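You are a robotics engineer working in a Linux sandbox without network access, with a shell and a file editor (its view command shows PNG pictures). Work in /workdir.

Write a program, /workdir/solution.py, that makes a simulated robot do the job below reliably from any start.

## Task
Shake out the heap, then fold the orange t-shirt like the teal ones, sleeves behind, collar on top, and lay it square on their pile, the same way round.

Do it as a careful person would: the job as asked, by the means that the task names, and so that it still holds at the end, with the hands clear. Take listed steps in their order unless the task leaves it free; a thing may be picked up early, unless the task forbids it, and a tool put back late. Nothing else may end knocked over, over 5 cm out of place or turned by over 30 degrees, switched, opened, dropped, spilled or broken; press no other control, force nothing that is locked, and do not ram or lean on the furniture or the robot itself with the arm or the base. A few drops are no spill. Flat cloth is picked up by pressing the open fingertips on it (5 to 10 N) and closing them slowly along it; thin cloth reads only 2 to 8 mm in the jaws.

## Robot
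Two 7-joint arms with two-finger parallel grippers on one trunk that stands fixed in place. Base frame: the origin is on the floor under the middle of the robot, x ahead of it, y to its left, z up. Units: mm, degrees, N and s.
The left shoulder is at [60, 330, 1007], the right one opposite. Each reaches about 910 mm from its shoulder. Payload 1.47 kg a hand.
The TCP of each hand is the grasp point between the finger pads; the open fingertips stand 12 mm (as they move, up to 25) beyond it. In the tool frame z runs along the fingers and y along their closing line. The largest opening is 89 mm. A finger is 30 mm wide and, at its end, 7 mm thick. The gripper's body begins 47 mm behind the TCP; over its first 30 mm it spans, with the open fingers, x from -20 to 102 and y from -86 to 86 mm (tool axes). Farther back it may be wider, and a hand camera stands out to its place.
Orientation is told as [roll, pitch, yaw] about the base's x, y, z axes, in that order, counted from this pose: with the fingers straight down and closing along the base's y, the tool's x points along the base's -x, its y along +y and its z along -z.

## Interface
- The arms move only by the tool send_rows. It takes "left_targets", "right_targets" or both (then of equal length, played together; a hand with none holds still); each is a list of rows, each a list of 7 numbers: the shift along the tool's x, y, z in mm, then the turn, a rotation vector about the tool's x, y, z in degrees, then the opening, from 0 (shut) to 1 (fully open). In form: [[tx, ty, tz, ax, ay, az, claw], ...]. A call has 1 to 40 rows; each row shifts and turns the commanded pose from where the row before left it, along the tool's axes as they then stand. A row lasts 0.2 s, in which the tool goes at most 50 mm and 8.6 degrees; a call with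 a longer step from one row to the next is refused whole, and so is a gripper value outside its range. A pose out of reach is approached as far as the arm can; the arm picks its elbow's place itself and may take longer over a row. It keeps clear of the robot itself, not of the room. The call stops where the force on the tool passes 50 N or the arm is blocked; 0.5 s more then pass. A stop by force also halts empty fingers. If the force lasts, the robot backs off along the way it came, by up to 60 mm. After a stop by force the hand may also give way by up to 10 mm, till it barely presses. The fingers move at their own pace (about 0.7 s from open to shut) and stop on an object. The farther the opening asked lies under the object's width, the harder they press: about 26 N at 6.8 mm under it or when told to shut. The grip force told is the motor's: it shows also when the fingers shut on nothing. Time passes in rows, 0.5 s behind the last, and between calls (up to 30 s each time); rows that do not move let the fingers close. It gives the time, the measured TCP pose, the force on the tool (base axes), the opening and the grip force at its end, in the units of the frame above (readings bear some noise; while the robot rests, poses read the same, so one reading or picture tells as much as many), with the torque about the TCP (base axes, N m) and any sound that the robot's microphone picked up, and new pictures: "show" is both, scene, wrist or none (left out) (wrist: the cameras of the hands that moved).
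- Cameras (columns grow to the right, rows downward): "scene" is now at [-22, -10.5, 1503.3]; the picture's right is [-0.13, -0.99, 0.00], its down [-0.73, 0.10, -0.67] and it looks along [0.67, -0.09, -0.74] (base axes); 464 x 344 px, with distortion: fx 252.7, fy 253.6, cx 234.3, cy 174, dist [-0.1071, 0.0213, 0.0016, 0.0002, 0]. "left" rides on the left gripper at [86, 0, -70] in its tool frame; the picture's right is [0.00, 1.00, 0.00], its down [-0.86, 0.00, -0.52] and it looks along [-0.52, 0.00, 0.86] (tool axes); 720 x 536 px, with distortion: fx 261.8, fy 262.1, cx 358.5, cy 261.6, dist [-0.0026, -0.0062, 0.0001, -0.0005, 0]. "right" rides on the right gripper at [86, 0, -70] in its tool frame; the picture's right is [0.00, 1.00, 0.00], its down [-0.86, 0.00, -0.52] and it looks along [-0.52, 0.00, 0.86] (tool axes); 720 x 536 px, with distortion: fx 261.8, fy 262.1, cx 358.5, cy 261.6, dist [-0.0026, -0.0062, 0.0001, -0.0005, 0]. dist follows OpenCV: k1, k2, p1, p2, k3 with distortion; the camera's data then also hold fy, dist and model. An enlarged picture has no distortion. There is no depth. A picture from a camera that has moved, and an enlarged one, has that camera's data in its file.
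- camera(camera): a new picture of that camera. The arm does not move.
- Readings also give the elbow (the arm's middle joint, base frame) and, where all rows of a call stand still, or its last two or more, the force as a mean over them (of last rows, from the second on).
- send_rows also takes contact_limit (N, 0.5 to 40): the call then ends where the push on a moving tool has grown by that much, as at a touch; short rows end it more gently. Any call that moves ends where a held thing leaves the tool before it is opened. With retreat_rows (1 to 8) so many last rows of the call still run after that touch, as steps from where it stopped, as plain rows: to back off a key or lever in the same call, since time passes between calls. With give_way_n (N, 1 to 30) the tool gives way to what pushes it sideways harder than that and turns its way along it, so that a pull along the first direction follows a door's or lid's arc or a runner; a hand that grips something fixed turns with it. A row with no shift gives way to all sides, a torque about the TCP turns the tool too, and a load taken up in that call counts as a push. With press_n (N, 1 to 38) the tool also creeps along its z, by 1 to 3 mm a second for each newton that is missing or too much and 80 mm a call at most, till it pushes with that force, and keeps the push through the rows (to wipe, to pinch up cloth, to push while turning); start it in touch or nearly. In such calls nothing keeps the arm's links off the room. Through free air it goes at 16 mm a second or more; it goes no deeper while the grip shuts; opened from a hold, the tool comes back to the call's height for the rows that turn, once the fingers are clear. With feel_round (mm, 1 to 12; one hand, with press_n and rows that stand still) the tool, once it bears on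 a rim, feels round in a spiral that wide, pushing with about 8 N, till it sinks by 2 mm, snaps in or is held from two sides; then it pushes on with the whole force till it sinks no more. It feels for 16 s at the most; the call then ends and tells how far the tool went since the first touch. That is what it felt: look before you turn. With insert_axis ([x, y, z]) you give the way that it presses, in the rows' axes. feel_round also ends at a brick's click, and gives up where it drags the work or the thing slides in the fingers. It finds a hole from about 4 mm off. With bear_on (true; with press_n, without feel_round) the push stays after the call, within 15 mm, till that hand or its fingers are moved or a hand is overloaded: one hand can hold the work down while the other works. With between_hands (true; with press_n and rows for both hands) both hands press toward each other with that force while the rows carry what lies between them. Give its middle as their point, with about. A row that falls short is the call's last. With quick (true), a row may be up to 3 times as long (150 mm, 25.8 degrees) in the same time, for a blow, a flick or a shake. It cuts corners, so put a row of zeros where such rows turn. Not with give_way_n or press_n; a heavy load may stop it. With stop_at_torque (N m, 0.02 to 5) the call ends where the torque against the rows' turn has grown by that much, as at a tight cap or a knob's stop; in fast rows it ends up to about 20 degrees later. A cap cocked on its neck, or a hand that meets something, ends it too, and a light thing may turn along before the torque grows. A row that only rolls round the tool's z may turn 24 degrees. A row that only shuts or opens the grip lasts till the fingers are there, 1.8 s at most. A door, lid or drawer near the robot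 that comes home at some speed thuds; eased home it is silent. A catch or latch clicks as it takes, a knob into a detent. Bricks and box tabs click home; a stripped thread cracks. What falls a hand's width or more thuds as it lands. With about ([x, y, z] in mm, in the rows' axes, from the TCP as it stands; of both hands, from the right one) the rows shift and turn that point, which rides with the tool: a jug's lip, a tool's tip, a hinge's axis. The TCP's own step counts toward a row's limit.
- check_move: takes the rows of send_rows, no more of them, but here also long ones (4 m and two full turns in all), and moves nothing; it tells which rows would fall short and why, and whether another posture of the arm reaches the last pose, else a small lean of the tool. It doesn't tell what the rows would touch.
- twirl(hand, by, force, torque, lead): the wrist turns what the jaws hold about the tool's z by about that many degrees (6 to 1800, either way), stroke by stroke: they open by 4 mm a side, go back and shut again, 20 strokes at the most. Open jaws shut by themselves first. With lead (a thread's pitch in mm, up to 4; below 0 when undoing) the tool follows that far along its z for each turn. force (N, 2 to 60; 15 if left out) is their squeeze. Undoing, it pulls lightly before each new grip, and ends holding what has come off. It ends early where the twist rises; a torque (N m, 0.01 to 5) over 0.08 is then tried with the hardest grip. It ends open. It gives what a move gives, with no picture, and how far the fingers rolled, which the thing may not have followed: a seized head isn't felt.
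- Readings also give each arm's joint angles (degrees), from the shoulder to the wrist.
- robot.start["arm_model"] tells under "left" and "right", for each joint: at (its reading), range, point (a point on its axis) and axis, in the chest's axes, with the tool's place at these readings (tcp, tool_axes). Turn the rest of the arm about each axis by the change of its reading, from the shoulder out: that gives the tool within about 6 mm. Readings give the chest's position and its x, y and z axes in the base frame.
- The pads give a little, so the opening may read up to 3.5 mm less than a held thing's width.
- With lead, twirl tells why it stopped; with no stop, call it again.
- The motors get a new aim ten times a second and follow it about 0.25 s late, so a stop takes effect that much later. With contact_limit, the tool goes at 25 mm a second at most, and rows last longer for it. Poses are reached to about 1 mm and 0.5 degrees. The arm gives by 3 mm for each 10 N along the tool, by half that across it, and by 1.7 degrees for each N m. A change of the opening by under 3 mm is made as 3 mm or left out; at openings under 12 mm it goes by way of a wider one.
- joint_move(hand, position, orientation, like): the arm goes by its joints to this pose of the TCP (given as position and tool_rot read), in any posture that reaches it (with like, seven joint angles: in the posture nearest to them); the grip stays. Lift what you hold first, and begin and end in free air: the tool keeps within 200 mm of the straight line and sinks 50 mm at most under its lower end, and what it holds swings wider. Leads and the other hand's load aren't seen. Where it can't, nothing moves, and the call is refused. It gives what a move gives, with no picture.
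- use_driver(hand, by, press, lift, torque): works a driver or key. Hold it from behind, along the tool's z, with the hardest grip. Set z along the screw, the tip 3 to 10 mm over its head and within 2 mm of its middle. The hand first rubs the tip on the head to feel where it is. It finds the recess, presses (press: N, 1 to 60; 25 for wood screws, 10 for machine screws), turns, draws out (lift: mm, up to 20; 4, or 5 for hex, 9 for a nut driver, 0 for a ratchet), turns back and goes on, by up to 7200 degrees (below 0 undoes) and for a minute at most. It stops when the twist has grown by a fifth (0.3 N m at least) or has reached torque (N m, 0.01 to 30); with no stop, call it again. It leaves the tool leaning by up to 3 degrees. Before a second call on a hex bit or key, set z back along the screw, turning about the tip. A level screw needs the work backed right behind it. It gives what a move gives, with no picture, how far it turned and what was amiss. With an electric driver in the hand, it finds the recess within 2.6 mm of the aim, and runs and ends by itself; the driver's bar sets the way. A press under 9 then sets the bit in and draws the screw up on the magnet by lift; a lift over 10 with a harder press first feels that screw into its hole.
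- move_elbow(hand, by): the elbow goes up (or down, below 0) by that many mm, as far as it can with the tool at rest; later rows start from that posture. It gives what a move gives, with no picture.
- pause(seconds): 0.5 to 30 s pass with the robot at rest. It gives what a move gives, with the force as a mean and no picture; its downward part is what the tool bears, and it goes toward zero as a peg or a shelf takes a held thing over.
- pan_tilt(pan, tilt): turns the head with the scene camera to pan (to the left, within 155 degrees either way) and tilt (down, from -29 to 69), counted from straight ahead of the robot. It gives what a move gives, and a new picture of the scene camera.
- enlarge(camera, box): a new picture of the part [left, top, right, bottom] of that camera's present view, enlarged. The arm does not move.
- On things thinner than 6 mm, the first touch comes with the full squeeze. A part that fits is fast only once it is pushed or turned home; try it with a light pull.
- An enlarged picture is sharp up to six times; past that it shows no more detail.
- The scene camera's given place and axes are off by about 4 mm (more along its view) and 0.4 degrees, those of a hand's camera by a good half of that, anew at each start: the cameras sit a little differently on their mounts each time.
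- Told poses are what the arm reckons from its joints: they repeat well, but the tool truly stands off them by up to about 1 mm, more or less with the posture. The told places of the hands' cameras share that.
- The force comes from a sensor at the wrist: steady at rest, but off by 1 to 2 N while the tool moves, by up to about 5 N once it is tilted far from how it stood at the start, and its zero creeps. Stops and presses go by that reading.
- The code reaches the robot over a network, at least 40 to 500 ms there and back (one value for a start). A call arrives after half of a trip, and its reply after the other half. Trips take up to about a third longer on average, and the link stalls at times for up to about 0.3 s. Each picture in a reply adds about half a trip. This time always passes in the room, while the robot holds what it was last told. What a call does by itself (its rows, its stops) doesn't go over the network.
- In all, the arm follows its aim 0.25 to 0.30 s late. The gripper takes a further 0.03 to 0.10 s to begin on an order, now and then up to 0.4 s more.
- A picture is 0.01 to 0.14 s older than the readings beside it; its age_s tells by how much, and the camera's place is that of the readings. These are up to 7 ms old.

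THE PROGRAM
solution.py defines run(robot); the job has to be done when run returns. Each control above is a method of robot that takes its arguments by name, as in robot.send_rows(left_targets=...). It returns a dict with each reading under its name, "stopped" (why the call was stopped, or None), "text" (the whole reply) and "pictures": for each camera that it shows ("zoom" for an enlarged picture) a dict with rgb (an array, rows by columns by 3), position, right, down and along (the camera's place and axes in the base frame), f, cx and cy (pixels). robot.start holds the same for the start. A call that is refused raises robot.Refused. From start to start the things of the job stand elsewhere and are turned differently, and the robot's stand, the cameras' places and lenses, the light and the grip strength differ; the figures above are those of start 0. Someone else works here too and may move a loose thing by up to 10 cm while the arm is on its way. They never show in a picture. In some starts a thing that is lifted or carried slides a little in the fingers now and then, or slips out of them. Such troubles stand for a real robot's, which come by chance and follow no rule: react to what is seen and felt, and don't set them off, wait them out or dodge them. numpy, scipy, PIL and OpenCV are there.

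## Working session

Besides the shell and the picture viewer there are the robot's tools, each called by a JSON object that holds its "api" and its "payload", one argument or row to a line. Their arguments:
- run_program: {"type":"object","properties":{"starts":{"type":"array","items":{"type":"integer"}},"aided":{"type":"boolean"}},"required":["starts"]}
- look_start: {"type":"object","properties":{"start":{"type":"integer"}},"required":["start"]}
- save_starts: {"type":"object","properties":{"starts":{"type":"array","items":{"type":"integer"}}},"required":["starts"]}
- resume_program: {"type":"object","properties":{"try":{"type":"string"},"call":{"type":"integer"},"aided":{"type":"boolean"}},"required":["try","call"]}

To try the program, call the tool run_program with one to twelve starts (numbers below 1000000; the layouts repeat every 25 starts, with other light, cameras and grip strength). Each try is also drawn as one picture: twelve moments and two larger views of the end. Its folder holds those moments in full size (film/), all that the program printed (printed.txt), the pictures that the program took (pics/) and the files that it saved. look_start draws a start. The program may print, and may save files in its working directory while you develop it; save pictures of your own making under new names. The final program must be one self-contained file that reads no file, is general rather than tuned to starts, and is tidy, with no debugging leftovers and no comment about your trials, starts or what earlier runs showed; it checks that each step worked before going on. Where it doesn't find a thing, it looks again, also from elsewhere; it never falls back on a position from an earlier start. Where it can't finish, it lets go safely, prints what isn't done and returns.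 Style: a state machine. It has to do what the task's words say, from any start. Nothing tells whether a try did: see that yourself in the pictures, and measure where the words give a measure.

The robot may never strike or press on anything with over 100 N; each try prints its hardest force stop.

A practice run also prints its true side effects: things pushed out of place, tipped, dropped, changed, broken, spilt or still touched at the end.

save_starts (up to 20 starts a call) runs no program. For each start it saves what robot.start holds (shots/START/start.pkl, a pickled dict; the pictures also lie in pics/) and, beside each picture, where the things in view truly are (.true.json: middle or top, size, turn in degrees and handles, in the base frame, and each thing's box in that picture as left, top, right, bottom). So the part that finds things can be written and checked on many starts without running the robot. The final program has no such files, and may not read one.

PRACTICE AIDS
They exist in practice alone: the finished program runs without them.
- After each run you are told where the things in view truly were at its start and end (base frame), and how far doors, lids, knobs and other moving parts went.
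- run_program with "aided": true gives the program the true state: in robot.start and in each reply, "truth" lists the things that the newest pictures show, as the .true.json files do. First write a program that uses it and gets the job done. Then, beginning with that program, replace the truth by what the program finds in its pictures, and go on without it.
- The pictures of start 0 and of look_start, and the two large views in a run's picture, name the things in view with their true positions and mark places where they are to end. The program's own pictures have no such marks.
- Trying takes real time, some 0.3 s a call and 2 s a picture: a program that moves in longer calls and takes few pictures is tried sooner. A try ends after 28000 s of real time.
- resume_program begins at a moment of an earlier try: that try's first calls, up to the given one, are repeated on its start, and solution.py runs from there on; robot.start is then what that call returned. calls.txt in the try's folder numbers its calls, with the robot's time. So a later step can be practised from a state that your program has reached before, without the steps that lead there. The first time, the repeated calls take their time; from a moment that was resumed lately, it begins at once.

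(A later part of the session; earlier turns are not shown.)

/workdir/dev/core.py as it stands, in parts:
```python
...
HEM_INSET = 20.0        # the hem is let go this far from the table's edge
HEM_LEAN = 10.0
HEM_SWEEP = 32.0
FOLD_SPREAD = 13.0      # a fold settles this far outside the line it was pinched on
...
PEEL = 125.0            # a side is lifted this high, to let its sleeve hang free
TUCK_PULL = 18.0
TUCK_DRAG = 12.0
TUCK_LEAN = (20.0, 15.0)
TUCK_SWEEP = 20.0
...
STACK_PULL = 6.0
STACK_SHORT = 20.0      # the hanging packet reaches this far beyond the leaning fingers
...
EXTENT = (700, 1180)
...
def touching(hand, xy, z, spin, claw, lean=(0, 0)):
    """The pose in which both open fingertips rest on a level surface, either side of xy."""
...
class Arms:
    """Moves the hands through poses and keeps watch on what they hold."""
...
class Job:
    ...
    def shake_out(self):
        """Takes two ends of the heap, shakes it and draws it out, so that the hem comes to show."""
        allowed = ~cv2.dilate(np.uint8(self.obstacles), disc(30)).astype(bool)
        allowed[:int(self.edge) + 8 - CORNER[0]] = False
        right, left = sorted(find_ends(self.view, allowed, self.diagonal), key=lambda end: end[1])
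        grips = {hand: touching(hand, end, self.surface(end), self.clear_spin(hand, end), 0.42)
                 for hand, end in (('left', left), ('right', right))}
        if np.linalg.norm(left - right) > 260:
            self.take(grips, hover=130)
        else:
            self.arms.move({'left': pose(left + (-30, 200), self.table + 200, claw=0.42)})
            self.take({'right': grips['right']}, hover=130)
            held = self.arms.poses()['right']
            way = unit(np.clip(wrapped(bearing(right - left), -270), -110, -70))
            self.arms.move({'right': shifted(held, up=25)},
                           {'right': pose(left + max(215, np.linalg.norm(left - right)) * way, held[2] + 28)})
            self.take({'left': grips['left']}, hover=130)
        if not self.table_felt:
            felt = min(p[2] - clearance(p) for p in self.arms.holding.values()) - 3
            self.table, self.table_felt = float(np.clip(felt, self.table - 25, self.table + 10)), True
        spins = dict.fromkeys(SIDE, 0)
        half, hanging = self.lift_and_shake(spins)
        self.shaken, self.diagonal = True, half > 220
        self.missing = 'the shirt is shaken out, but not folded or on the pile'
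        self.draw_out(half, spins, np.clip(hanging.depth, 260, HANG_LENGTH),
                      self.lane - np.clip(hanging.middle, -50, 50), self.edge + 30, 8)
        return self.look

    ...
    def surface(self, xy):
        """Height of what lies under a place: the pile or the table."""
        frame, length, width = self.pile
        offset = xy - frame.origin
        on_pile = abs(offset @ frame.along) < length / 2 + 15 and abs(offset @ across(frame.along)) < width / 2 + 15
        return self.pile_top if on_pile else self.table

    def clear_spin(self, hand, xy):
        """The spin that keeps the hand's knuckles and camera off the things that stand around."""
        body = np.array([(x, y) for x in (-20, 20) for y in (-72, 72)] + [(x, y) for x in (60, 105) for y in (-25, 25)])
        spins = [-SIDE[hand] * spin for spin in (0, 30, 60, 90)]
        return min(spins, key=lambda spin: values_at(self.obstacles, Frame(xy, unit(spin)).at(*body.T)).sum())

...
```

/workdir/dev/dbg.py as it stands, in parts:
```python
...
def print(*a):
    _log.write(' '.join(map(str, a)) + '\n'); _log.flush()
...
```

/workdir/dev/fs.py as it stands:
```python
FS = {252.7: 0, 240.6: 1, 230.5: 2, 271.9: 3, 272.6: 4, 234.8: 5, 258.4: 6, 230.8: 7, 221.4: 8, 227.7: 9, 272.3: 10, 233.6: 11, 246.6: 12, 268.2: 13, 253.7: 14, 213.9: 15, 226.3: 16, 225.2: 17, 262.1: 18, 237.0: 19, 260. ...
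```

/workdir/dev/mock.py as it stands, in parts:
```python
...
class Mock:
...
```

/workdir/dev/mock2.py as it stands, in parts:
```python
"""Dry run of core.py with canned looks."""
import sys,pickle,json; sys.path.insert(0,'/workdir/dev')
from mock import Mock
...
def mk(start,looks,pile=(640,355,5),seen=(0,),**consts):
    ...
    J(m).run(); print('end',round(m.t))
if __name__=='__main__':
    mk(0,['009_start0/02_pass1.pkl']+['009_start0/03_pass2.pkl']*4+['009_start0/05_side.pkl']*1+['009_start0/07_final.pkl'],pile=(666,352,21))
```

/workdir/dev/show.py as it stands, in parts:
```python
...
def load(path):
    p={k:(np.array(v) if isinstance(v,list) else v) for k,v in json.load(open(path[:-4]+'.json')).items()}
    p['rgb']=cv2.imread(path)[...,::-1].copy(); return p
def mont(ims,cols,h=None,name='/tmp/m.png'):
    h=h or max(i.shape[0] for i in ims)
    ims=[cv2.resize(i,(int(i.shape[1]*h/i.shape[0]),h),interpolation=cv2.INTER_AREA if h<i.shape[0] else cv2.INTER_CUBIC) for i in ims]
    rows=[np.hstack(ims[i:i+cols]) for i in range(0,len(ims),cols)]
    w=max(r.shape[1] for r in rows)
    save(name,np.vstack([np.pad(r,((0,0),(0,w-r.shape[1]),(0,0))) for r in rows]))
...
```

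```bash
cd /workdir; cat > /tmp/t2.py <<'E'
import sys; sys.path.insert(0,'/workdir/dev')
src=open('/workdir/dev/mock2.py').read(); exec(src[:src.index("if __name__")])
V0=View; cnt=[0]
class View(V0):
    def __init__(s,p,z):
        V0.__init__(s,p,z)
        if len(p)==2:
            cnt[0]+=1
            if cnt[0]==2:
                s.shirt=np.zeros(EXTENT,bool); s.shirt[490-330:800-330,-50+560:330+560]=True; s.shirt[440-330:850-330,200+560:330+560]=True; s.print[:]=False
P0=Arms.pinch
def pinch(s,g,d): print('   pinch',g); P0(s,g,d)
Arms.pinch=pinch
mk(1,['009_start0/02_pass1.pkl']*2+['009_start0/03_pass2.pkl']*4+['009_start0/05_side.pkl']*1+['009_start0/07_final.pkl'],pile=(666,352,21),seen=(0,1))
E
python3 /tmp/t2.py 2>&1 | tail -60
```

```text
== shake_out
   pinch {'right': array([ 723. , -167.5,  740. ,    0. ,    0. ,    0. ,    0.4])}
   pinch {'left': array([587.9,  36.8, 740. ,   0. ,   0. ,   0. ,   0.4])}
  t 47 calls 24
== spread
   pinch {'left': array([713.4, 171.1, 745. ,   0. ,   0. ,  88.1,   0.3]), 'right': array([ 721.4, -102.5,  745.5,    0.1,    2. ,   88.1,    0.3])}
REACH call 32 left [869.  -3. 784.] 645
REACH call 32 left [869. -12. 777.] 650
REACH call 32 left [869. -22. 769.] 655
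REACH call 33 left [869. -24. 770.] 656
REACH call 33 left [869. -26. 770.] 656
REACH call 33 left [869. -27. 771.] 657
REACH call 33 left [869. -36. 771.] 660
REACH call 33 left [869. -45. 772.] 664
REACH call 33 left [869. -54. 772.] 667
REACH call 33 left [869. -54. 815.] 657
REACH call 33 left [869. -54. 858.] 649
REACH call 34 left [868. -55. 866.] 648
REACH call 34 left [868. -56. 873.] 648
REACH call 34 left [868. -57. 881.] 648
REACH call 34 left [868. -58. 889.] 648
REACH call 34 left [868. -59. 896.] 649
  t 76 calls 36
== spread
   pinch {'left': array([520.2, -38.3, 750.2,  20. ,   0. ,   0.5,   0.3]), 'right': array([793.2, -37.9, 750.4,  21. ,   0.2,   0.5,   0.3])}
  t 106 calls 48
== tuck
   pinch {'right': array([854.4, -66.1, 753.6,  35. ,  -0.7,  -1.2,   0.3]), 'left': array([473.2, -58.3, 750.1,  20. ,  -0.4,  -1.2,   0.3])}
  t 125 calls 56
== tuck
   pinch {'right': array([854.4, -66.1, 753.6,  35. ,  -0.7,  -1.2,   0.3]), 'left': array([473.2, -58.3, 750.1,  20. ,  -0.4,  -1.2,   0.3])}
  t 143 calls 64
== tuck
   pinch {'left': array([853.1,  92. , 752.7,  31. ,  -0.6,  -1.2,   0.3]), 'right': array([476.1,  99.7, 750.1,  20. ,  -0.4,  -1.2,   0.3])}
  t 162 calls 72
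== tuck
   pinch {'left': array([853.1,  92. , 752.7,  31. ,  -0.6,  -1.2,   0.3]), 'right': array([476.1,  99.7, 750.1,  20. ,  -0.4,  -1.2,   0.3])}
  t 180 calls 80
== stack
   pinch {'left': array([660.9,  97.2, 747.1,   0.2,  -8. ,  91.3,   0.5]), 'right': array([664.9, -75.4, 747.1,  -0.2,   8. , -88.7,   0.5])}
== inspect
  t 208 calls 90
Not done: the shirt is not square on the pile (55 mm off).
end 210
```

```bash
cd /workdir; cat > dev/v10.py <<'E'
LIMIT = 230; TRUST = True
VARS = {0: {}, 5: dict(TUCK_DRAG=25., PEEL=135.), 7: dict(TUCK_DRAG=0., TUCK_LEAN=(0., 0.)), 8: dict(FOLD_SPREAD=6.),
        10: dict(PEEL=110., TUCK_LEAN=(30., 25.), TUCK_DRAG=15.), 12: dict(FOLD_SPREAD=18., STACK_SHORT=10.),
        14: dict(HEM_INSET=30., HEM_SWEEP=40., PEEL=145.), 15: dict(TUCK_SWEEP=6., STACK_PULL=0.),
        1: {}, 2: dict(STACK_SHORT=30.), 3: dict(TUCK_PULL=8.), 4: dict(HEM_LEAN=0.)}
E
cat > dev/build.sh <<'E'
#!/bin/sh
cd /workdir; cat dev/core.py dev/fs.py dev/$1.py dev/dbg.py > solution.py; python3 -m py_compile solution.py && echo built
E
chmod +x dev/build.sh; dev/build.sh v10; python3 -m pyflakes solution.py 2>&1 | head; python3 - <<'E'
import pickle,os,sys
sys.path.insert(0,'/workdir/dev'); from mock import Mock
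os.makedirs('/tmp/mock',exist_ok=True); os.chdir('/tmp/mock')
g={'__name__':'solution'}; exec(compile(open('/workdir/solution.py').read(),'s','exec'),g)
m=Mock(0,[]); d=pickle.load(open('/workdir/runs/009_start0/02_pass1.pkl','rb'))['pictures']; m.cur=d; m.start['pictures']['left']=d['left']
for h in ('left','right'): print(m.start[h+'_elbow'])
m.start['truth']=m.truth=[]
try: g['run'](m)
except Exception as e:
    import traceback; traceback.print_exc()
print(open('log.txt').read()[:3000])
E
```

```text
built
python3.13: No module named pyflakes
[54.1, 392.1, 1298.1]
[43.0, -367.9, 1302.0]
BODY low 7 left [722. 200. 686.]
BODY low 7 left [722. 200. 686.]
BODY low 7 left [722. 200. 686.]
BODY low 7 right [ 457. -237.  686.]
BODY low 7 right [ 457. -237.  686.]
BODY low 7 right [ 457. -237.  686.]
BODY low 7 left [722. 200. 680.]
BODY low 7 left [722. 200. 680.]
BODY low 7 left [722. 200. 680.]
BODY low 7 right [ 457. -237.  680.]
BODY low 7 right [ 457. -237.  680.]
BODY low 7 right [ 457. -237.  680.]
BODY low 7 left [722. 200. 674.]
BODY low 7 left [722. 200. 674.]
BODY low 7 left [722. 200. 674.]
BODY low 7 right [ 457. -237.  674.]
BODY low 7 right [ 457. -237.  674.]
BODY low 7 right [ 457. -237.  674.]
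BODY low 8 left [722. 200. 674.]
BODY low 8 left [722. 200. 674.]
BODY low 8 left [722. 200. 674.]
BODY low 8 right [ 457. -237.  674.]
BODY low 8 right [ 457. -237.  674.]
BODY low 8 right [ 457. -237.  674.]
BODY low 8 left [722. 200. 674.]
BODY low 8 left [722. 200. 674.]
BODY low 8 left [722. 200. 674.]
BODY low 8 right [ 457. -237.  674.]
BODY low 8 right [ 457. -237.  674.]
BODY low 8 right [ 457. -237.  674.]
BODY low 8 left [722. 200. 674.]
BODY low 8 left [722. 200. 674.]
BODY low 8 left [722. 200. 674.]
BODY low 8 right [ 457. -237.  674.]
BODY low 8 right [ 457. -237.  674.]
BODY low 8 right [ 457. -237.  674.]
BODY low 9 left [722. 198. 674.]
BODY low 9 left [722. 198. 674.]
BODY low 9 left [722. 198. 674.]
BODY low 9 right [ 457. -236.  674.]
BODY low 9 right [ 457. -236.  674.]
BODY low 9 right [ 457. -236.  674.]
BODY low 9 left [722. 197. 674.]
BODY low 9 left [722. 197. 674.]
BODY low 9 left [722. 197. 674.]
BODY low 9 right [ 457. -234.  674.]
BODY low 9 right [ 457. -234.  674.]
BODY low 9 right [ 457. -234.  674.]
BODY low 9 left [722. 196. 674.]
BODY low 9 left [722. 196. 674.]
BODY low 9 left [722. 196. 674.]
BODY low 9 right [ 457. -233.  674.]
BODY low 9 right [ 457. -233.  674.]
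BODY low 9 right [ 457. -233.  674.]
BODY low 9 left [722. 194. 674.]
BODY low 9 left [722. 194. 674.]
BODY low 9 left [722. 194. 674.]
BODY low 9 right [ 457. -232.  674.]
BODY low 9 right [ 457. -232.  674.]
BODY low 9 right [ 457. -232.  674.]
BODY low 9 left [722. 193. 674.]
BODY low 9 left [722. 193. 674.]
BODY low 9 left [722. 193. 674.]
BODY low 9 right [ 457. -230.  674.]
BODY low 9 right [ 457. -230.  674.]
BODY low 9 right [ 457. -230.  674.]
BODY low 26 left [461. 201. 702.]
BODY low 26 right [ 461. -191.  702.]
BODY low 26 left [449. 201. 694.]
BODY low 26 left [449. 201. 694.]
BODY low 26 right [ 449. -191.  694.]
BODY low 26 right [ 449. -191.  694.]
BODY low 38 left [461. 201. 702.]
BODY low 38 right [ 461. -191.  702.]
BODY low 38 left [449. 201. 694.]
BODY low 38 left [449. 201. 694.]
BODY low 38 right [ 449. -191.  694.]
BODY low 38 right [ 449. -191.  694.]
BODY low 50 left [461. 201. 702.]
BODY low 50 right [ 461. -191.  702.]
BODY low 50 left [449. 201. 694.]
BODY low 50 left [449. 201. 694.]
BODY low 50 right [ 449. -191.  694.]
BODY low 50 right [ 449. -191.  694.]
BODY low 62 left [461. 201. 702.]
BODY low 62 right [ 461. -191.  702.]
BODY low 62 left [449. 201. 694.]
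BODY low 62 left [449. 201. 694.]
BODY low 62 right [ 449. -191.  694.]
BODY low 62 right [ 449. -191.  694.]
BODY low 74 left [461. 201. 702.]
BODY low 74 right [ 461. -191.  702.]
BODY low 74 left [449. 201. 694.]
BODY low 74 left [449. 201. 694.]
BODY low 74 right [ 449. -191.  694.]
BODY low 74 right [ 449. -191.  694.]
BODY low 86 left [461. 201. 702.]
BODY low 86 right [ 461. -191.  702.]
BODY low 86 left [449. 201. 694.]
BODY low 86 left [449. 201. 694.]
BODY low 86 right [ 449. -191.  694.]
BODY low 86 right [ 449. -191.  694.]
BODY low 98 left [461. 201. 702.]
BODY low 98 right [ 461. -191.  702.]
BODY low 98 left [449. 201. 694.]
BODY low 98 left [449. 201. 694.]
BODY low 98 right [ 449. -191.  694.]
BODY low 98 right [ 449. -191.  694.]
0 {}
== survey table 741.5
#1 unfold<survey t=4.0 w=0 l [425, 182, 1052] op89.0 F[0, 0, 0] e392 | r [540, -230, 956] op89.0 F[0, 0, 0] e-368
#2 unfold<survey t=8.0 w=0 l [540, 230, 956] op89.0 F[0, 0, 0] e392 | r [540, -230, 956] op89.0 F[0, 0, 0] e-368
#3 pictures_from<pictures_from<survey t=9.9 w=0 l [610, 50, 1152] op89.0 F[0, 0, 0] e392 | r [530, -210, 912] op35.6 F[0, 0, 0] e-368
#5 pictures_from<pictures_from<survey t=12.0 w=0 l [586, 347, 1032] op89.0 F[0, 0, 0] e392 | r [530, -210, 912] op35.6 F[0, 0, 0] e-368
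   surface_height 641.5
   surface_height 646.5
   edge 410.0 lane 5.0 table 641.5 pile_top 650.5
   find_pile Pile(frame=Frame(origin=array([610.95, 434.45]), along=array([-0.05, -1.  ])), length=253.0, width=275.0)
== shake_out table 641.5
   find_ends [array([ 457.27, -237.22]), array([721.55, 199.81])]
#7 take<shake_out t=14.1 w=2 l [722, 200, 772] op37.4 F[0, 0, 0] e392 | r [457, -237, 772] op37.4 F[0, 0, 0] e-368
   still [721.55 199.81] 0.96 0.01
   still [ 457.27 -237.22] 0.29 0.34
#8 pinch<take<shake_out t=15.8 w=2 l [722, 200, 650] op37.4 F[0, 0, 0] e392 | r [457, -237, 650] op37.4 F[0, 0, 0] e-368
#9 pinch<take<shake_out t=17.1 w=2 l [722, 200, 650] op37.4 F[0, 0, 7] e392 | r [457, -237, 650] op37.4 F[0, 0, 7] e-368
#10 pinch<take<shake_out t=18.8 w=2 l [722, 193, 650] op5.0 F[0, 0, 7] e392 | r [457, -230, 650] op5.0 F[0, 0, 7] e-368
#11 lift_and_shake<shake_out t=21.9 w=2 l [620, 224, 1106] op5.0 F[0, 0, 0] e392 | r [620, -224, 1106] op5.0 F[0, 0, 0] e-368
#12 lift_and_shake<shake_out t=24.0 w=2 l [620, 257, 1106] op5.0 F[0, 0, 0] e392 | r [620, -257, 1106] op5.0 F[0, 0, 0] e-368
#13 lift_and_shake<shake_out t=25.1 w=2 l [620, 251, 1186] op5.0 F[0, 0, 0] e392 | r [620, -251, 1186] op5.0 F[0, 0, 0] e-368
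#14 lift_and_shake<shake_out t=27.0 w=2 l [620, 251, 1086] op5.0 F[0, 0, 0] e392 | r [620, -251, 1086] op5.0 F[0, 0, 0] e-368
   find_hanging Hanging(depth=436.0, middle=-44.664628472683766, print_seen=False)
#15 draw_out<shake_out t=32.9 w=3 l [440, 301, 654] op5.0 F[0, 0, 0] e392 | r [440, -201, 654] op5.0 F[0, 0, 0] e-368
#16 release<draw_out<shake_out t=34.8 w=3 l [432, 301, 744] op26.7 F[0, 0, 0] e392 | r [432, -201, 744] op26.7 F[0, 0, 0] e-368
== look table 646.5
#17 pictures_from<pictures_from<look t=37.5 w=3 l [610, 50, 1056] op89.0 F[0, 0, 0] e392 | r [530, -210, 816] op35.6 F[0, 0, 0] e-368
   find_front None
   find_hem Hem(frame=Frame(origin=array([ 590.5, -156.5]), along=array([0.05, 1.  ])), width=313.0, fit=0.8924158)
== spread table 646.5
#19 take<spread t=41.0 w=3 l [738, -144, 747] op31.1 F[0, 0, 0] e392 | r [472, -163, 742] op31.1 F[0, 0, 0] e-368
   still [ 737.79 -143.55] 0.97 0.0
   still [ 472.19 -163.07] 0.48 0.7
#20 pinch<take<spread t=42.5 w=4 l [738, -144, 665] op31.1 F[0, 0, 0] e392 | r [472, -163, 660] op31.1 F[0, 0, 0] e-368
#21 pinch<take<spread t=43.8 w=4 l [738, -144, 665] op31.1 F[0, 0, 7] e392 | r [472, -163, 660] op31.1 F[0, 0, 7] e-368
#22 pinch<take<spread t=45.5 w=4 l [739, -129, 66
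```

```bash
cd /workdir; cat > dev/v0.py <<'E'
LIMIT = 1; TRUST = True
VARS = {}
E
dev/build.sh v0
```

```text
built
```

{"api": "run_program", "payload": {
  "starts": [0,1,2,7,15,22,8,13],
  "aided": true
}}

```text
start 0: the program ran to its end; ended at 14 s after 6 calls; force stops 0; side effects: none; picture: runs/010_start0/film.png
truly, at the start (base frame, mm): orange t-shirt middle [641.0, -41.0, 772.0], its own corners (two of the hem, then the upper outer ends) [[562.0, -45.0, 741.0], [634.0, -36.0, 741.0], [690.0, -139.0, 741.0], [586.0, 36.0, 741.0]], the middle of its top edge [725.0, -63.0, 745.0], 21% lying open; folded teal t-shirt middle [623.0, 356.0, 771.0], turned -92.0 degrees; folded teal t-shirt middle [633.0, 345.0, 750.0], turned -95.0 degrees
truly, at the end (base frame, mm): orange t-shirt middle [641.0, -41.0, 772.0], its own corners (two of the hem, then the upper outer ends) [[562.0, -45.0, 741.0], [634.0, -36.0, 741.0], [690.0, -139.0, 741.0], [586.0, 36.0, 741.0]], the middle of its top edge [725.0, -63.0, 745.0], 21% lying open; folded teal t-shirt middle [623.0, 356.0, 771.0], turned -92.0 degrees; folded teal t-shirt middle [633.0, 345.0, 750.0], turned -95.0 degrees; washing basket middle [828.0, -340.0, 780.0], turned -168.0 degrees

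start 1: the program ran to its end; ended at 14 s after 6 calls; force stops 0; side effects: none; picture: runs/010_start1/film.png
truly, at the start (base frame, mm): orange t-shirt middle [635.0, -59.0, 772.0], its own corners (two of the hem, then the upper outer ends) [[714.0, -54.0, 741.0], [642.0, -63.0, 741.0], [586.0, 39.0, 741.0], [690.0, -136.0, 741.0]], the middle of its top edge [551.0, -37.0, 745.0], 20% lying open
truly, at the end (base frame, mm): orange t-shirt middle [635.0, -59.0, 772.0], its own corners (two of the hem, then the upper outer ends) [[714.0, -54.0, 741.0], [642.0, -63.0, 741.0], [586.0, 39.0, 741.0], [690.0, -136.0, 741.0]], the middle of its top edge [551.0, -37.0, 745.0], 20% lying open; folded teal t-shirt middle [612.0, 356.0, 771.0], turned -86.0 degrees; folded teal t-shirt middle [626.0, 351.0, 750.0], turned -89.0 degrees; washing basket middle [871.0, -318.0, 780.0], turned 176.0 degrees

start 2: the program ran to its end; ended at 13 s after 6 calls; force stops 0; side effects: none; picture: runs/010_start2/film.png
truly, at the start (base frame, mm): orange t-shirt middle [635.0, -59.0, 772.0], its own corners (two of the hem, then the upper outer ends) [[714.0, -54.0, 741.0], [642.0, -63.0, 741.0], [586.0, 39.0, 741.0], [690.0, -136.0, 741.0]], the middle of its top edge [551.0, -37.0, 745.0], 20% lying open; folded teal t-shirt middle [643.0, 349.0, 771.0], turned -69.0 degrees; folded teal t-shirt middle [655.0, 347.0, 750.0], turned -72.0 degrees
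truly, at the end (base frame, mm): orange t-shirt middle [635.0, -59.0, 772.0], its own corners (two of the hem, then the upper outer ends) [[714.0, -54.0, 741.0], [642.0, -63.0, 741.0], [586.0, 39.0, 741.0], [690.0, -136.0, 741.0]], the middle of its top edge [551.0, -37.0, 745.0], 20% lying open; folded teal t-shirt middle [643.0, 349.0, 771.0], turned -69.0 degrees; folded teal t-shirt middle [655.0, 347.0, 750.0], turned -72.0 degrees; washing basket middle [893.0, -333.0, 780.0], turned -171.0 degrees

start 7: the program ran to its end; ended at 13 s after 6 calls; force stops 0; side effects: none; picture: runs/010_start7/film.png
truly, at the start (base frame, mm): orange t-shirt middle [641.0, -41.0, 772.0], its own corners (two of the hem, then the upper outer ends) [[562.0, -45.0, 741.0], [634.0, -36.0, 741.0], [690.0, -139.0, 741.0], [586.0, 36.0, 741.0]], the middle of its top edge [725.0, -63.0, 745.0], 21% lying open; folded teal t-shirt middle [633.0, 353.0, 771.0], turned -91.0 degrees; folded teal t-shirt middle [643.0, 343.0, 750.0], turned -94.0 degrees
truly, at the end (base frame, mm): orange t-shirt middle [641.0, -41.0, 772.0], its own corners (two of the hem, then the upper outer ends) [[562.0, -45.0, 741.0], [634.0, -36.0, 741.0], [690.0, -139.0, 741.0], [586.0, 36.0, 741.0]], the middle of its top edge [725.0, -63.0, 745.0], 21% lying open; folded teal t-shirt middle [633.0, 353.0, 771.0], turned -91.0 degrees; folded teal t-shirt middle [643.0, 343.0, 750.0], turned -94.0 degrees; washing basket middle [890.0, -333.0, 780.0], turned -177.0 degrees

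start 15: the program ran to its end; ended at 13 s after 6 calls; force stops 0; side effects: none; picture: runs/010_start15/film.png
truly, at the start (base frame, mm): orange t-shirt middle [641.0, -41.0, 772.0], its own corners (two of the hem, then the upper outer ends) [[562.0, -45.0, 741.0], [634.0, -36.0, 741.0], [690.0, -139.0, 741.0], [586.0, 36.0, 741.0]], the middle of its top edge [725.0, -63.0, 745.0], 21% lying open; folded teal t-shirt middle [642.0, 355.0, 771.0], turned -87.0 degrees; folded teal t-shirt middle [653.0, 349.0, 750.0], turned -90.0 degrees
truly, at the end (base frame, mm): orange t-shirt middle [641.0, -41.0, 772.0], its own corners (two of the hem, then the upper outer ends) [[562.0, -45.0, 741.0], [634.0, -36.0, 741.0], [690.0, -139.0, 741.0], [586.0, 36.0, 741.0]], the middle of its top edge [725.0, -63.0, 745.0], 21% lying open; folded teal t-shirt middle [642.0, 355.0, 771.0], turned -87.0 degrees; folded teal t-shirt middle [653.0, 349.0, 750.0], turned -90.0 degrees

start 22: the program ran to its end; ended at 13 s after 6 calls; force stops 0; side effects: none; picture: runs/010_start22/film.png
truly, at the start (base frame, mm): orange t-shirt middle [641.0, -41.0, 772.0], its own corners (two of the hem, then the upper outer ends) [[562.0, -45.0, 741.0], [634.0, -36.0, 741.0], [690.0, -139.0, 741.0], [586.0, 36.0, 741.0]], the middle of its top edge [725.0, -63.0, 745.0], 21% lying open; folded teal t-shirt middle [666.0, 352.0, 771.0], turned -80.0 degrees; folded teal t-shirt middle [679.0, 353.0, 750.0], turned -82.0 degrees
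truly, at the end (base frame, mm): orange t-shirt middle [641.0, -41.0, 772.0], its own corners (two of the hem, then the upper outer ends) [[562.0, -45.0, 741.0], [634.0, -36.0, 741.0], [690.0, -139.0, 741.0], [586.0, 36.0, 741.0]], the middle of its top edge [725.0, -63.0, 745.0], 21% lying open; folded teal t-shirt middle [666.0, 352.0, 771.0], turned -80.0 degrees; folded teal t-shirt middle [679.0, 353.0, 750.0], turned -82.0 degrees; washing basket middle [838.0, -330.0, 780.0], turned 180.0 degrees

start 8: the program ran to its end; ended at 15 s after 6 calls; force stops 0; side effects: none; picture: runs/010_start8/film.png
truly, at the start (base frame, mm): orange t-shirt middle [641.0, -41.0, 772.0], its own corners (two of the hem, then the upper outer ends) [[562.0, -45.0, 741.0], [634.0, -36.0, 741.0], [690.0, -139.0, 741.0], [586.0, 36.0, 741.0]], the middle of its top edge [725.0, -63.0, 745.0], 21% lying open; folded teal t-shirt middle [605.0, 353.0, 771.0], turned -97.0 degrees; folded teal t-shirt middle [614.0, 338.0, 750.0], turned -100.0 degrees
truly, at the end (base frame, mm): orange t-shirt middle [641.0, -41.0, 772.0], its own corners (two of the hem, then the upper outer ends) [[562.0, -45.0, 741.0], [634.0, -36.0, 741.0], [690.0, -139.0, 741.0], [586.0, 36.0, 741.0]], the middle of its top edge [725.0, -63.0, 745.0], 21% lying open; folded teal t-shirt middle [605.0, 353.0, 771.0], turned -97.0 degrees; folded teal t-shirt middle [614.0, 338.0, 750.0], turned -100.0 degrees; washing basket middle [917.0, -344.0, 780.0], turned 180.0 degrees

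start 13: the program ran to its end; ended at 13 s after 6 calls; force stops 0; side effects: none; picture: runs/010_start13/film.png
truly, at the start (base frame, mm): orange t-shirt middle [635.0, -59.0, 772.0], its own corners (two of the hem, then the upper outer ends) [[714.0, -55.0, 741.0], [642.0, -64.0, 741.0], [586.0, 39.0, 741.0], [690.0, -136.0, 741.0]], the middle of its top edge [551.0, -37.0, 745.0], 20% lying open; folded teal t-shirt middle [655.0, 352.0, 771.0], turned -86.0 degrees; folded teal t-shirt middle [669.0, 347.0, 750.0], turned -89.0 degrees
truly, at the end (base frame, mm): orange t-shirt middle [635.0, -59.0, 772.0], its own corners (two of the hem, then the upper outer ends) [[714.0, -55.0, 741.0], [642.0, -64.0, 741.0], [586.0, 39.0, 741.0], [690.0, -136.0, 741.0]], the middle of its top edge [551.0, -37.0, 745.0], 20% lying open; folded teal t-shirt middle [655.0, 352.0, 771.0], turned -86.0 degrees; folded teal t-shirt middle [669.0, 347.0, 750.0], turned -89.0 degrees; washing basket middle [878.0, -359.0, 780.0], turned 176.0 degrees
```

```bash
cd /workdir; for s in 0 1 2 7 15 22 8 13; do echo "-- $s"; grep -v '^#\|^==\|   T \|dev time' runs/010_start$s/log.txt; done; cat runs/010_start0/log.txt; cat > /tmp/t3.py <<'E'
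import sys,glob,pickle
exec(open('/workdir/dev/core.py').read()); sys.path.insert(0,'/workdir/dev'); from show import mont
ims=[]
for s in (0,2,15,8):
    a,b=[pickle.load(open(f,'rb'))['pictures'] for f in sorted(glob.glob(f'/workdir/runs/010_start{s}/*.pkl'))]
    v=View([a['left'],a['zoom']],743); w=View([b['left'],b['zoom']],766)
    m=np.uint8(np.dstack([v.shirt*255,v.teal*255+v.wood*60,v.grey*255]))
    ims+=[i[::-1,::-1].copy() for i in (v.rgb,m,w.rgb[130:500,730:1100])]
mont(ims,3,330)
E
python3 /tmp/t3.py
```

```text
-- 0
0 {}
   surface_height 739.5
   surface_height 775.5
   edge 450.0 lane 18.5 table 739.5 pile_top 779.5
   find_pile Pile(frame=Frame(origin=array([624.62, 357.35]), along=array([ 1.  , -0.02])), length=224.0, width=184.0)
-- 1
1 {}
   surface_height 730.2
   surface_height 766.2
   edge 445.0 lane 25.5 table 730.2 pile_top 770.2
   find_pile Pile(frame=Frame(origin=array([609., 354.]), along=array([1.  , 0.07])), length=225.0, width=185.0)
-- 2
2 {}
   surface_height 730.5999999999999
   surface_height 770.5999999999999
   edge 447.0 lane 7.5 table 730.5999999999999 pile_top 774.5999999999999
   find_pile Pile(frame=Frame(origin=array([642.57, 350.12]), along=array([0.93, 0.36])), length=223.0, width=185.0)
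-- 7
7 {}
   surface_height 736.4
   surface_height 773.4
   edge 447.0 lane 11.0 table 736.4 pile_top 777.4
   find_pile Pile(frame=Frame(origin=array([633.1, 355.4]), along=array([ 1.  , -0.01])), length=224.0, width=184.0)
-- 15
15 {}
   surface_height 732.8
   surface_height 771.8
   edge 448.0 lane 13.0 table 732.8 pile_top 775.8
   find_pile Pile(frame=Frame(origin=array([643.25, 356.29]), along=array([1.  , 0.05])), length=224.0, width=184.0)
-- 22
22 {}
   surface_height 738.2
   surface_height 773.2
   edge 445.0 lane 16.0 table 738.2 pile_top 777.2
   find_pile Pile(frame=Frame(origin=array([663.56, 354.73]), along=array([0.98, 0.19])), length=225.0, width=186.0)
-- 8
8 {}
   surface_height 738.9
   surface_height 775.9
   edge 448.0 lane 4.5 table 738.9 pile_top 779.9
   find_pile Pile(frame=Frame(origin=array([605.6 , 357.11]), along=array([ 0.99, -0.12])), length=224.0, width=183.0)
-- 13
13 {}
   surface_height 744.2
   surface_height 777.2
   edge 447.0 lane 12.0 table 744.2 pile_top 781.2
   find_pile Pile(frame=Frame(origin=array([654.12, 352.58]), along=array([1.  , 0.08])), length=224.0, width=184.0)
0 {}
== survey table 741.5
#1 unfold<survey t=4.1 w=2 l [425, 182, 1052] op88.8 F[0.0, -0.3, 0.1] e392 | r [539, -230, 956] op88.8 F[0.1, -0.3, 0.1] e-312
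     T [[562, -45, 741], [634, -36, 741], [690, -139, 741], [586, 36, 741]] [725.0, -63.0, 745.0] 0.21 851.0
#2 unfold<survey t=8.2 w=6 l [540, 230, 957] op88.8 F[-0.1, 0.2, 0.3] e312 | r [540, -230, 956] op88.8 F[0.2, -0.3, 0.1] e-312
     T [[562, -45, 741], [634, -36, 741], [690, -139, 741], [586, 36, 741]] [725.0, -63.0, 745.0] 0.21 851.0
#3 pictures_from<pictures_from<survey t=10.1 w=10 l [610, 50, 1151] op88.8 F[0.2, -0.2, -0.2] e252 | r [530, -210, 913] op35.2 F[0.3, -0.3, -0.1] e-307
     T [[562, -45, 741], [634, -36, 741], [690, -139, 741], [586, 36, 741]] [725.0, -63.0, 745.0] 0.21 851.0
#5 pictures_from<pictures_from<survey t=13.3 w=15 l [586, 347, 1032] op88.8 F[0.2, 0.1, 0.3] e342 | r [530, -210, 911] op35.2 F[0.2, -0.4, 0.2] e-306
     T [[562, -45, 741], [634, -36, 741], [690, -139, 741], [586, 36, 741]] [725.0, -63.0, 745.0] 0.21 851.0
   surface_height 739.5
   surface_height 775.5
   edge 450.0 lane 18.5 table 739.5 pile_top 779.5
   find_pile Pile(frame=Frame(origin=array([624.62, 357.35]), along=array([ 1.  , -0.02])), length=224.0, width=184.0)
== shake_out table 739.5
dev time limit
```

View /tmp/m.png

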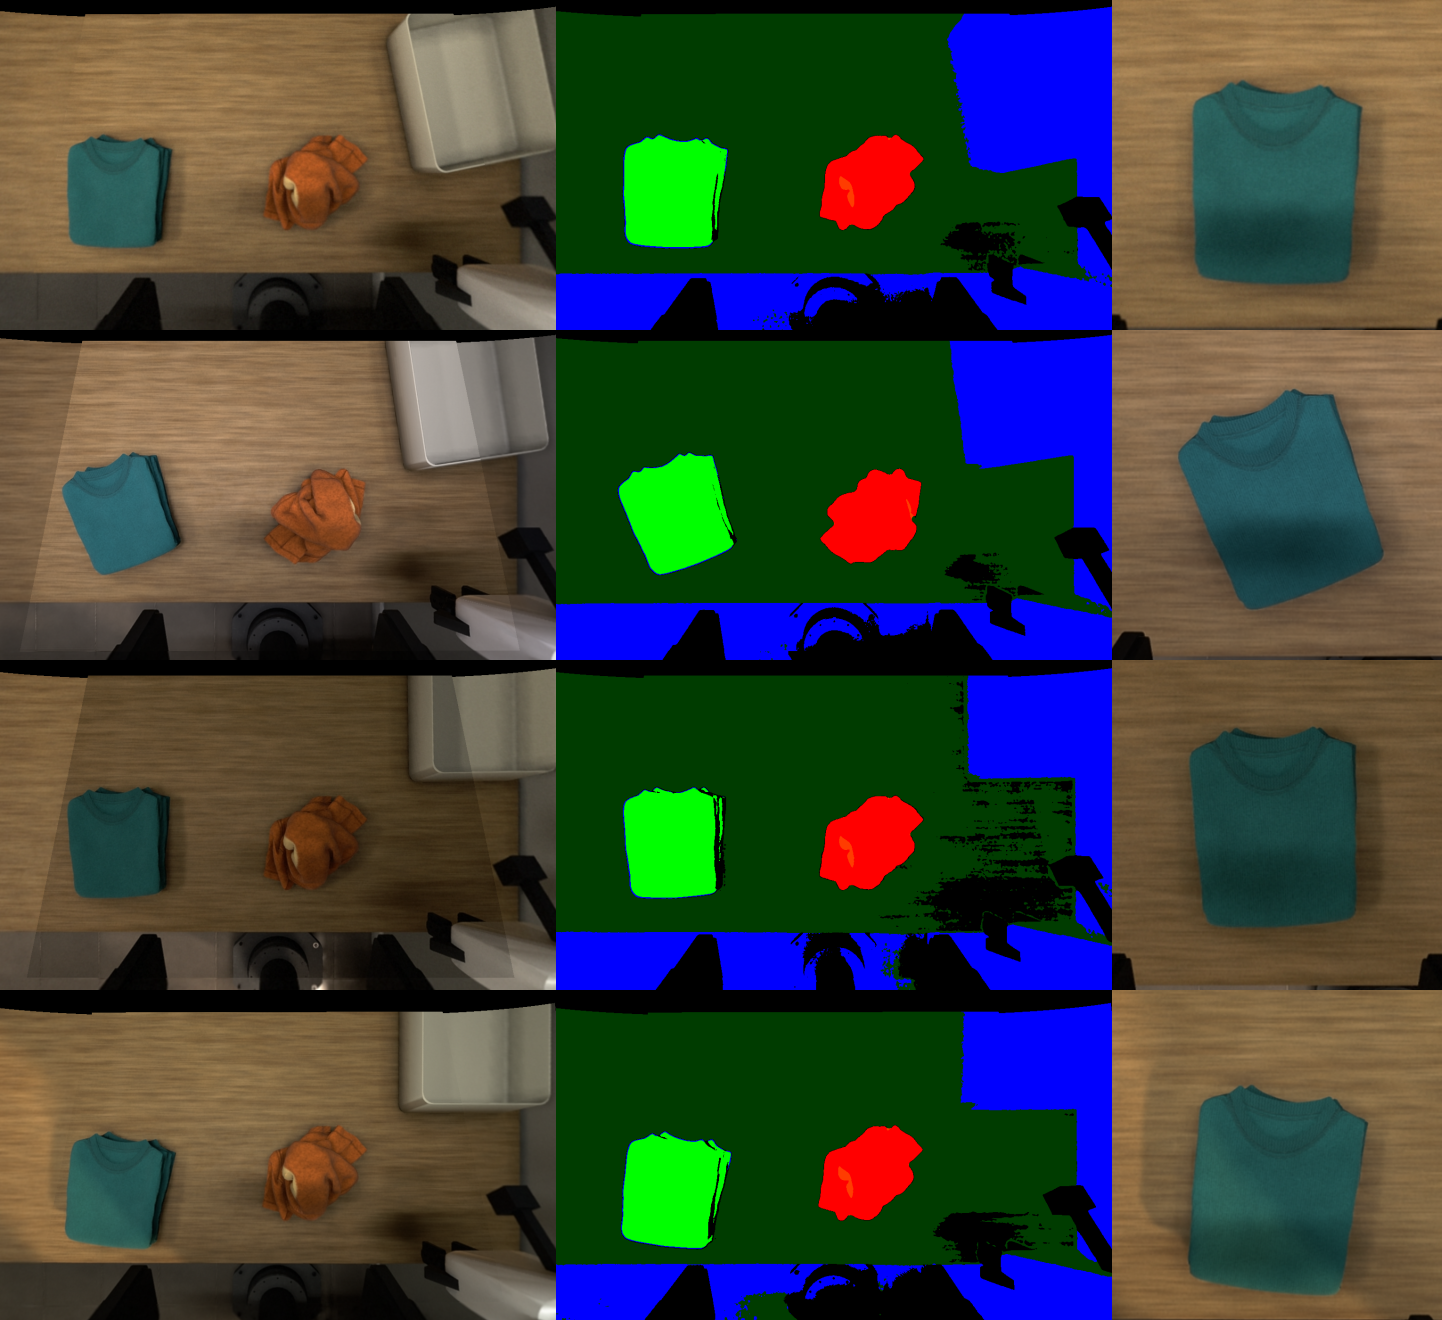

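```bash
cd /workdir; for s in 0 5 1 2; do grep -i 'pinch\|press' runs/009_start$s/log.txt | cut -c1-200 | head -8; echo; done
```

```text
0 {'xf': 880, 'hlean': 10, 'v0': 97, 'op': 0.33, 'ins': 17, 'nlean': 15, 'H': 130, 'k': 1.0, 'ten': 2, 'over': 5, 'elean': 15, 'sweep': 20, 'Lc': 232, 'mop': 0.4, 'mins': 16, 'mpress': 7, 'peel': 100,
[press] t=12.4 wall=36
[pinched] t=19.4 wall=135
[press] t=25.7 wall=218
[pinched] t=32.9 wall=450
[press] t=59.7 wall=929
[pinched] t=61.2 wall=955
[press] t=89.7 wall=1346

5 {'xf': 880, 'hlean': 10, 'v0': 97, 'op': 0.4, 'ins': 17, 'nlean': 15, 'H': 100, 'k': 1.0, 'ten': 2, 'over': 5, 'elean': 15, 'sweep': 20, 'Lc': 232, 'mop': 0.5, 'mins': 16, 'mpress': 7, 'peel': 100, 
[press] t=12.4 wall=86
[pinched] t=19.9 wall=216
[press] t=25.7 wall=286
[pinched] t=32.9 wall=499
[press] t=60.2 wall=1081
[pinched] t=61.7 wall=1109
[press] t=91.9 wall=1571

1 {'xf': 880, 'hlean': 0, 'v0': 97, 'op': 0.33, 'ins': 17, 'nlean': 0, 'H': 130, 'k': 1.0, 'ten': 2, 'over': 5, 'elean': 15, 'sweep': 20, 'Lc': 232, 'mop': 0.4, 'mins': 16, 'mpress': 7, 'peel': 100, '
[press] t=12.3 wall=48
[pinched] t=19.4 wall=160
[press] t=25.6 wall=291
[pinched] t=32.8 wall=523
[press] t=63.8 wall=1170
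[pinched] t=71.1 wall=1422
[press] t=98.9 wall=2068

2 {'xf': 880, 'hlean': 10, 'v0': 97, 'op': 0.4, 'ins': 25, 'nlean': 15, 'H': 130, 'k': 1.0, 'ten': 2, 'over': 5, 'elean': 15, 'sweep': 20, 'Lc': 232, 'mop': 0.4, 'mins': 16, 'mpress': 7, 'peel': 100, 
[press] t=12.2 wall=49
[pinched] t=19.1 wall=159
[press] t=24.1 wall=264
[pinched] t=26.5 wall=352
[press] t=54.8 wall=952
[pinched] t=62.0 wall=1228
[press] t=87.3 wall=1861
```

```bash
cd /workdir; for s in 0 1; do grep -A2 '^\[press\|^\[pinched' runs/009_start$s/log.txt | cut -c1-160 | head -48; echo; done
```

```text
[press] t=12.4 wall=36
     r [691.1, -137.7, 742.4] [0.0, 0.0, 0.0, 0.5] F [-1.3, -0.4, 5.5] op 44.5 q [23, 51, -8, 75, 8, 54, 12]
[pinched] t=19.4 wall=135
     r [691.7, -136.2, 743.9] [0.0, 0.0, 0.0, 0.0] F [-0.3, 1.3, 6.7] op 5.2 q [23, 51, -8, 75, 8, 54, 12]
     T [[562, -45, 741], [636, -42, 741], [695, -138, 741], [586, 36, 741]] [727.0, -65.0, 744.0] 0.21 848.0
[press] t=25.7 wall=218
     l [586.6, 34.7, 742.1] [0.0, 0.0, 0.0, 0.5] F [-0.8, 0.1, 4.5] op 44.9 q [25, 40, 5, 95, -4, 45, 32]
[pinched] t=32.9 wall=450
     l [587.8, 32.7, 744.1] [0.0, 0.0, 0.0, 0.0] F [-0.5, -1.6, 7.7] op 8.1 q [25, 40, 5, 94, -4, 45, 32]
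     T [[561, -44, 741], [638, -52, 741], [659, -177, 755], [593, 36, 741]] [727.0, -68.0, 745.0] 0.22 840.0
--
[press] t=59.7 wall=929
     l [715.4, 177.7, 741.7] [0.0, 0.0, -90.0, 0.4] F [-1.0, 0.2, 4.2] op 32.0 q [3, 55, 16, 69, -16, 58, -69]
     r [724.0, -106.7, 742.2] [0.0, 2.0, 90.0, 0.4] F [-0.2, -0.8, 5.3] op 29.6 q [16, 61, 4, 57, -1, 62, -72]
[pinched] t=61.2 wall=955
     l [702.1, 177.4, 742.0] [0.0, 0.0, -90.0, 0.0] F [1.5, -0.3, 5.7] op 3.6 q [2, 52, 16, 76, -16, 54, -68]
     r [710.4, -105.7, 742.2] [0.0, 2.0, 90.0, 0.0] F [1.8, -0.2, 5.3] op 3.2 q [16, 57, 4, 64, -1, 58, -71]
--
[press] t=89.7 wall=1346
     l [853.6, 109.6, 748.7] [29.0, -0.5, -1.0, 0.3] F [-1.0, 0.3, 2.9] op 29.6 q [12, 71, 10, 48, -27, 34, 31]
     r [477.3, 118.0, 745.1] [15.0, -0.3, -1.0, 0.3] F [-1.3, -0.7, 4.1] op 29.2 q [40, 37, 11, 103, -33, 35, 75]
[pinched] t=96.9 wall=1506
     l [857.5, 108.6, 748.6] [29.0, -0.5, -1.0, 0.0] F [0.0, -0.3, 6.5] op 2.3 q [13, 73, 9, 46, -26, 35, 31]
     r [479.0, 119.3, 744.7] [15.0, -0.3, -1.0, 0.0] F [0.2, 0.4, 6.4] op 2.0 q [40, 37, 11, 103, -32, 35, 76]
--
[press] t=120.8 wall=1790
     r [853.0, -83.7, 749.6] [32.0, -0.6, -1.0, 0.3] F [-1.4, -0.2, 2.9] op 29.6 q [24, 72, -10, 49, -6, 30, 29]
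     l [476.1, -80.2, 745.7] [15.0, -0.3, -1.0, 0.3] F [-0.9, -0.1, 3.5] op 28.9 q [19, 36, 30, 110, -50, 37, 82]
[pinched] t=132.1 wall=2027
     r [857.1, -82.2, 749.1] [32.0, -0.6, -1.0, 0.0] F [-1.5, -0.2, 7.4] op 2.9 q [24, 73, -10, 46, -6, 31, 29]
     l [478.0, -81.0, 744.9] [15.0, -0.3, -1.0, 0.0] F [-1.0, 0.5, 8.0] op 2.9 q [20, 37, 30, 109, -50, 37, 82]
--
[press] t=155.9 wall=2356
     l [655.5, 103.8, 743.6] [0.0, 0.0, 89.0, 0.4] F [-1.5, 0.1, 5.1] op 35.2 q [9, 47, 16, 83, -15, 51, 118]
     r [651.9, -83.9, 743.9] [0.0, 0.0, -91.0, 0.4] F [-0.5, -0.7, 4.4] op 36.0 q [18, 47, 6, 82, -6, 51, 117]
[pinched] t=163.1 wall=2488
     l [656.0, 103.1, 743.3] [0.0, 0.0, 89.0, 0.0] F [-1.5, -0.5, 7.0] op 2.3 q [9, 47, 16, 83, -15, 51, 118]
     r [653.7, -83.4, 744.4] [0.0, 0.0, -91.0, 0.0] F [0.3, 0.2, 7.1] op 4.4 q [18, 47, 6, 81, -6, 52, 117]

[press] t=12.3 wall=48
     r [691.7, -135.1, 742.8] [0.0, 0.0, 0.0, 0.5] F [-1.3, 0.0, 5.0] op 44.5 q [18, 51, -2, 74, 2, 54, 16]
[pinched] t=19.4 wall=160
     r [692.3, -133.8, 744.2] [0.0, 0.0, 0.0, 0.0] F [-0.3, 0.6, 6.5] op 7.2 q [19, 51, -2, 75, 2, 54, 16]
     T [[714, -54, 741], [642, -63, 741], [586, 39, 741], [686, -136, 742]] [551.0, -37.0, 745.0] 0.2 843.0
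[press] t=25.6 wall=291
     l [587.0, 37.8, 741.6] [0.0, 0.0, 0.0, 0.5] F [-1.2, -0.3, 5.3] op 44.8 q [26, 40, 3, 95, -3, 45, 31]
[pinched] t=32.8 wall=523
     l [588.4, 36.1, 743.0] [0.0, 0.0, 0.0, 0.0] F [-0.6, -1.0, 6.9] op 4.0 q [26, 40, 4, 94, -3, 45, 30]
     T [[714, -55, 742], [641, -62, 741], [588, 38, 741], [652, -167, 762]] [550.0, -36.0, 745.0] 0.22 835.0
--
[press] t=63.8 wall=1170
     l [495.6, -41.3, 743.5] [0.0, 0.0, 0.0, 0.5] F [-1.1, 0.9, 5.1] op 44.8 q [38, 35, 2, 103, -2, 42, 42]
     r [810.8, -39.1, 748.9] [25.0, 0.0, 0.0, 0.5] F [-1.0, 0.2, 3.5] op 44.8 q [27, 68, -7, 51, -7, 38, 30]
[pinched] t=71.1 wall=1422
     l [496.4, -40.8, 745.3] [0.0, 0.0, 0.0, 0.0] F [0.0, 0.7, 7.2] op 8.4 q [38, 34, 2, 104, -3, 42, 42]
     r [813.3, -37.3, 749.9] [25.0, 0.0, 0.0, 0.0] F [-1.9, 1.0, 6.8] op 4.8 q [26, 69, -7, 50, -6, 38, 30]
--
[press] t=98.9 wall=2068
     l [648.5, 174.9, 742.3] [0.0, 0.0, -90.0, 0.4] F [-1.4, 0.3, 5.7] op 31.5 q [8, 41, 9, 93, -8, 46, -70]
     r [688.7, -89.5, 741.8] [0.0, 0.0, 90.0, 0.4] F [-0.8, 0.0, 4.6] op 29.6 q [16, 55, 9, 69, -8, 57, -65]
[pinched] t=100.6 wall=2116
     l [635.3, 173.5, 742.6] [0.0, 0.0, -90.0, 0.0] F [0.9, 0.2, 6.2] op 4.0 q [8, 39, 9, 97, -8, 44, -69]
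     r [675.5, -90.3, 741.8] [0.0, 0.0, 90.0, 0.0] F [1.3, 1.1, 6.0] op 4.0 q [15, 51, 9, 75, -8, 54, -64]
--
[press] t=130.9 wall=2530
     l [831.3, 105.1, 748.2] [23.0, -0.9, -2.3, 0.3] F [-1.1, 0.5, 3.8] op 28.9 q [13, 69, 9, 49, -21, 41, 26]
     r [479.4, 120.0, 743.8] [0.0, 0.0, -2.3, 0.3] F [-1.2, -1.5, 6.8] op 29.6 q [34, 43, 17, 91, -15, 48, 58]
[pinched] t=133.8 wall=2589
     l [834.2, 104.4, 747.8] [23.0, -0.9, -2.3, 0.0] F [-2.3, 0.7, 8.3] op 3.2 q [13, 70, 9, 48, -21, 41, 26]
     r [479.9, 120.0, 743.5] [0.0, 0.0, -2.3, 0.0] F [-0.5, -1.2, 7.4] op 2.9 q [34, 43, 17, 91, -15, 48, 58]
--
[press] t=157.2 wall=2829
     r [831.4, -88.9, 747.8] [25.0, -1.0, -2.3, 0.3] F [-0.5, 0.1, 2.9] op 29.6 q [21, 70, -4, 48, -10, 39, 30]
     l [469.5, -75.0, 744.5] [0.0, 0.0, -2.3, 0.3] F [-1.0, 1.1, 6.6] op 29.3 q [9, 44, 42, 100, -38, 50, 66]
[pinched] t=160.0 wall=2869
     r [835.0, -89.0, 747.0] [25.0, -1.0, -2.3, 0.0] F [-1.3, 0.3, 6.8] op 2.9 q [21, 71, -4, 46, -10, 40, 29]
     l [469.7, -75.8, 743.9] [0.0, 0.0, -2.3, 0.0] F [-0.8, 0.4, 7.3] op 2.9 q [10, 44, 42, 100, -38, 50, 66]
--
[press] t=185.7 wall=3127
     l [642.0, 95.3, 745.2] [0.0, 0.0, 87.7, 0.4] F [-1.4, 1.0, 5.3] op 35.9 q [1, 48, 27, 86, -25, 53, 124]
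     r [636.9, -66.9, 743.2] [0.0, 0.0, -92.3, 0.4] F [-0.7, -0.7, 5.7] op 36.5 q [18, 46, 9, 85, -8, 50, 122]
[pinched] t=192.7 wall=3198
     l [642.9, 94.0, 745.4] [0.0, 0.0, 87.7, 0.0] F [-1.2, -0.1, 6.9] op 4.4 q [2, 48, 27, 86, -25, 53, 124]
     r [638.3, -67.1, 743.9] [0.0, 0.0, -92.3, 0.0] F [0.2, -0.8, 6.9] op 4.0 q [18, 46, 9, 85, -8, 50, 122]
```

```bash
cd /workdir; python3 - <<'E'
s=open('dev/core.py').read()
s=s.replace('''        grips = {hand: touching(hand, end, self.surface(end), self.clear_spin(hand, end), 0.42)
''','''        doubt = 0 if self.table_felt else 12
        grips = {hand: touching(hand, end, self.surface(end) + doubt, self.clear_spin(hand, end), 0.42)
''')
s=s.replace('''            self.table, self.table_felt = float(np.clip(felt, self.table - 25, self.table + 10)), True
''','''            error = float(np.clip(felt - self.table, -25, 15))
            self.table, self.pile_top, self.table_felt = self.table + error, self.pile_top + error, True
''')
open('dev/core.py','w').write(s)
E
dev/build.sh v10
```

```text
built
```

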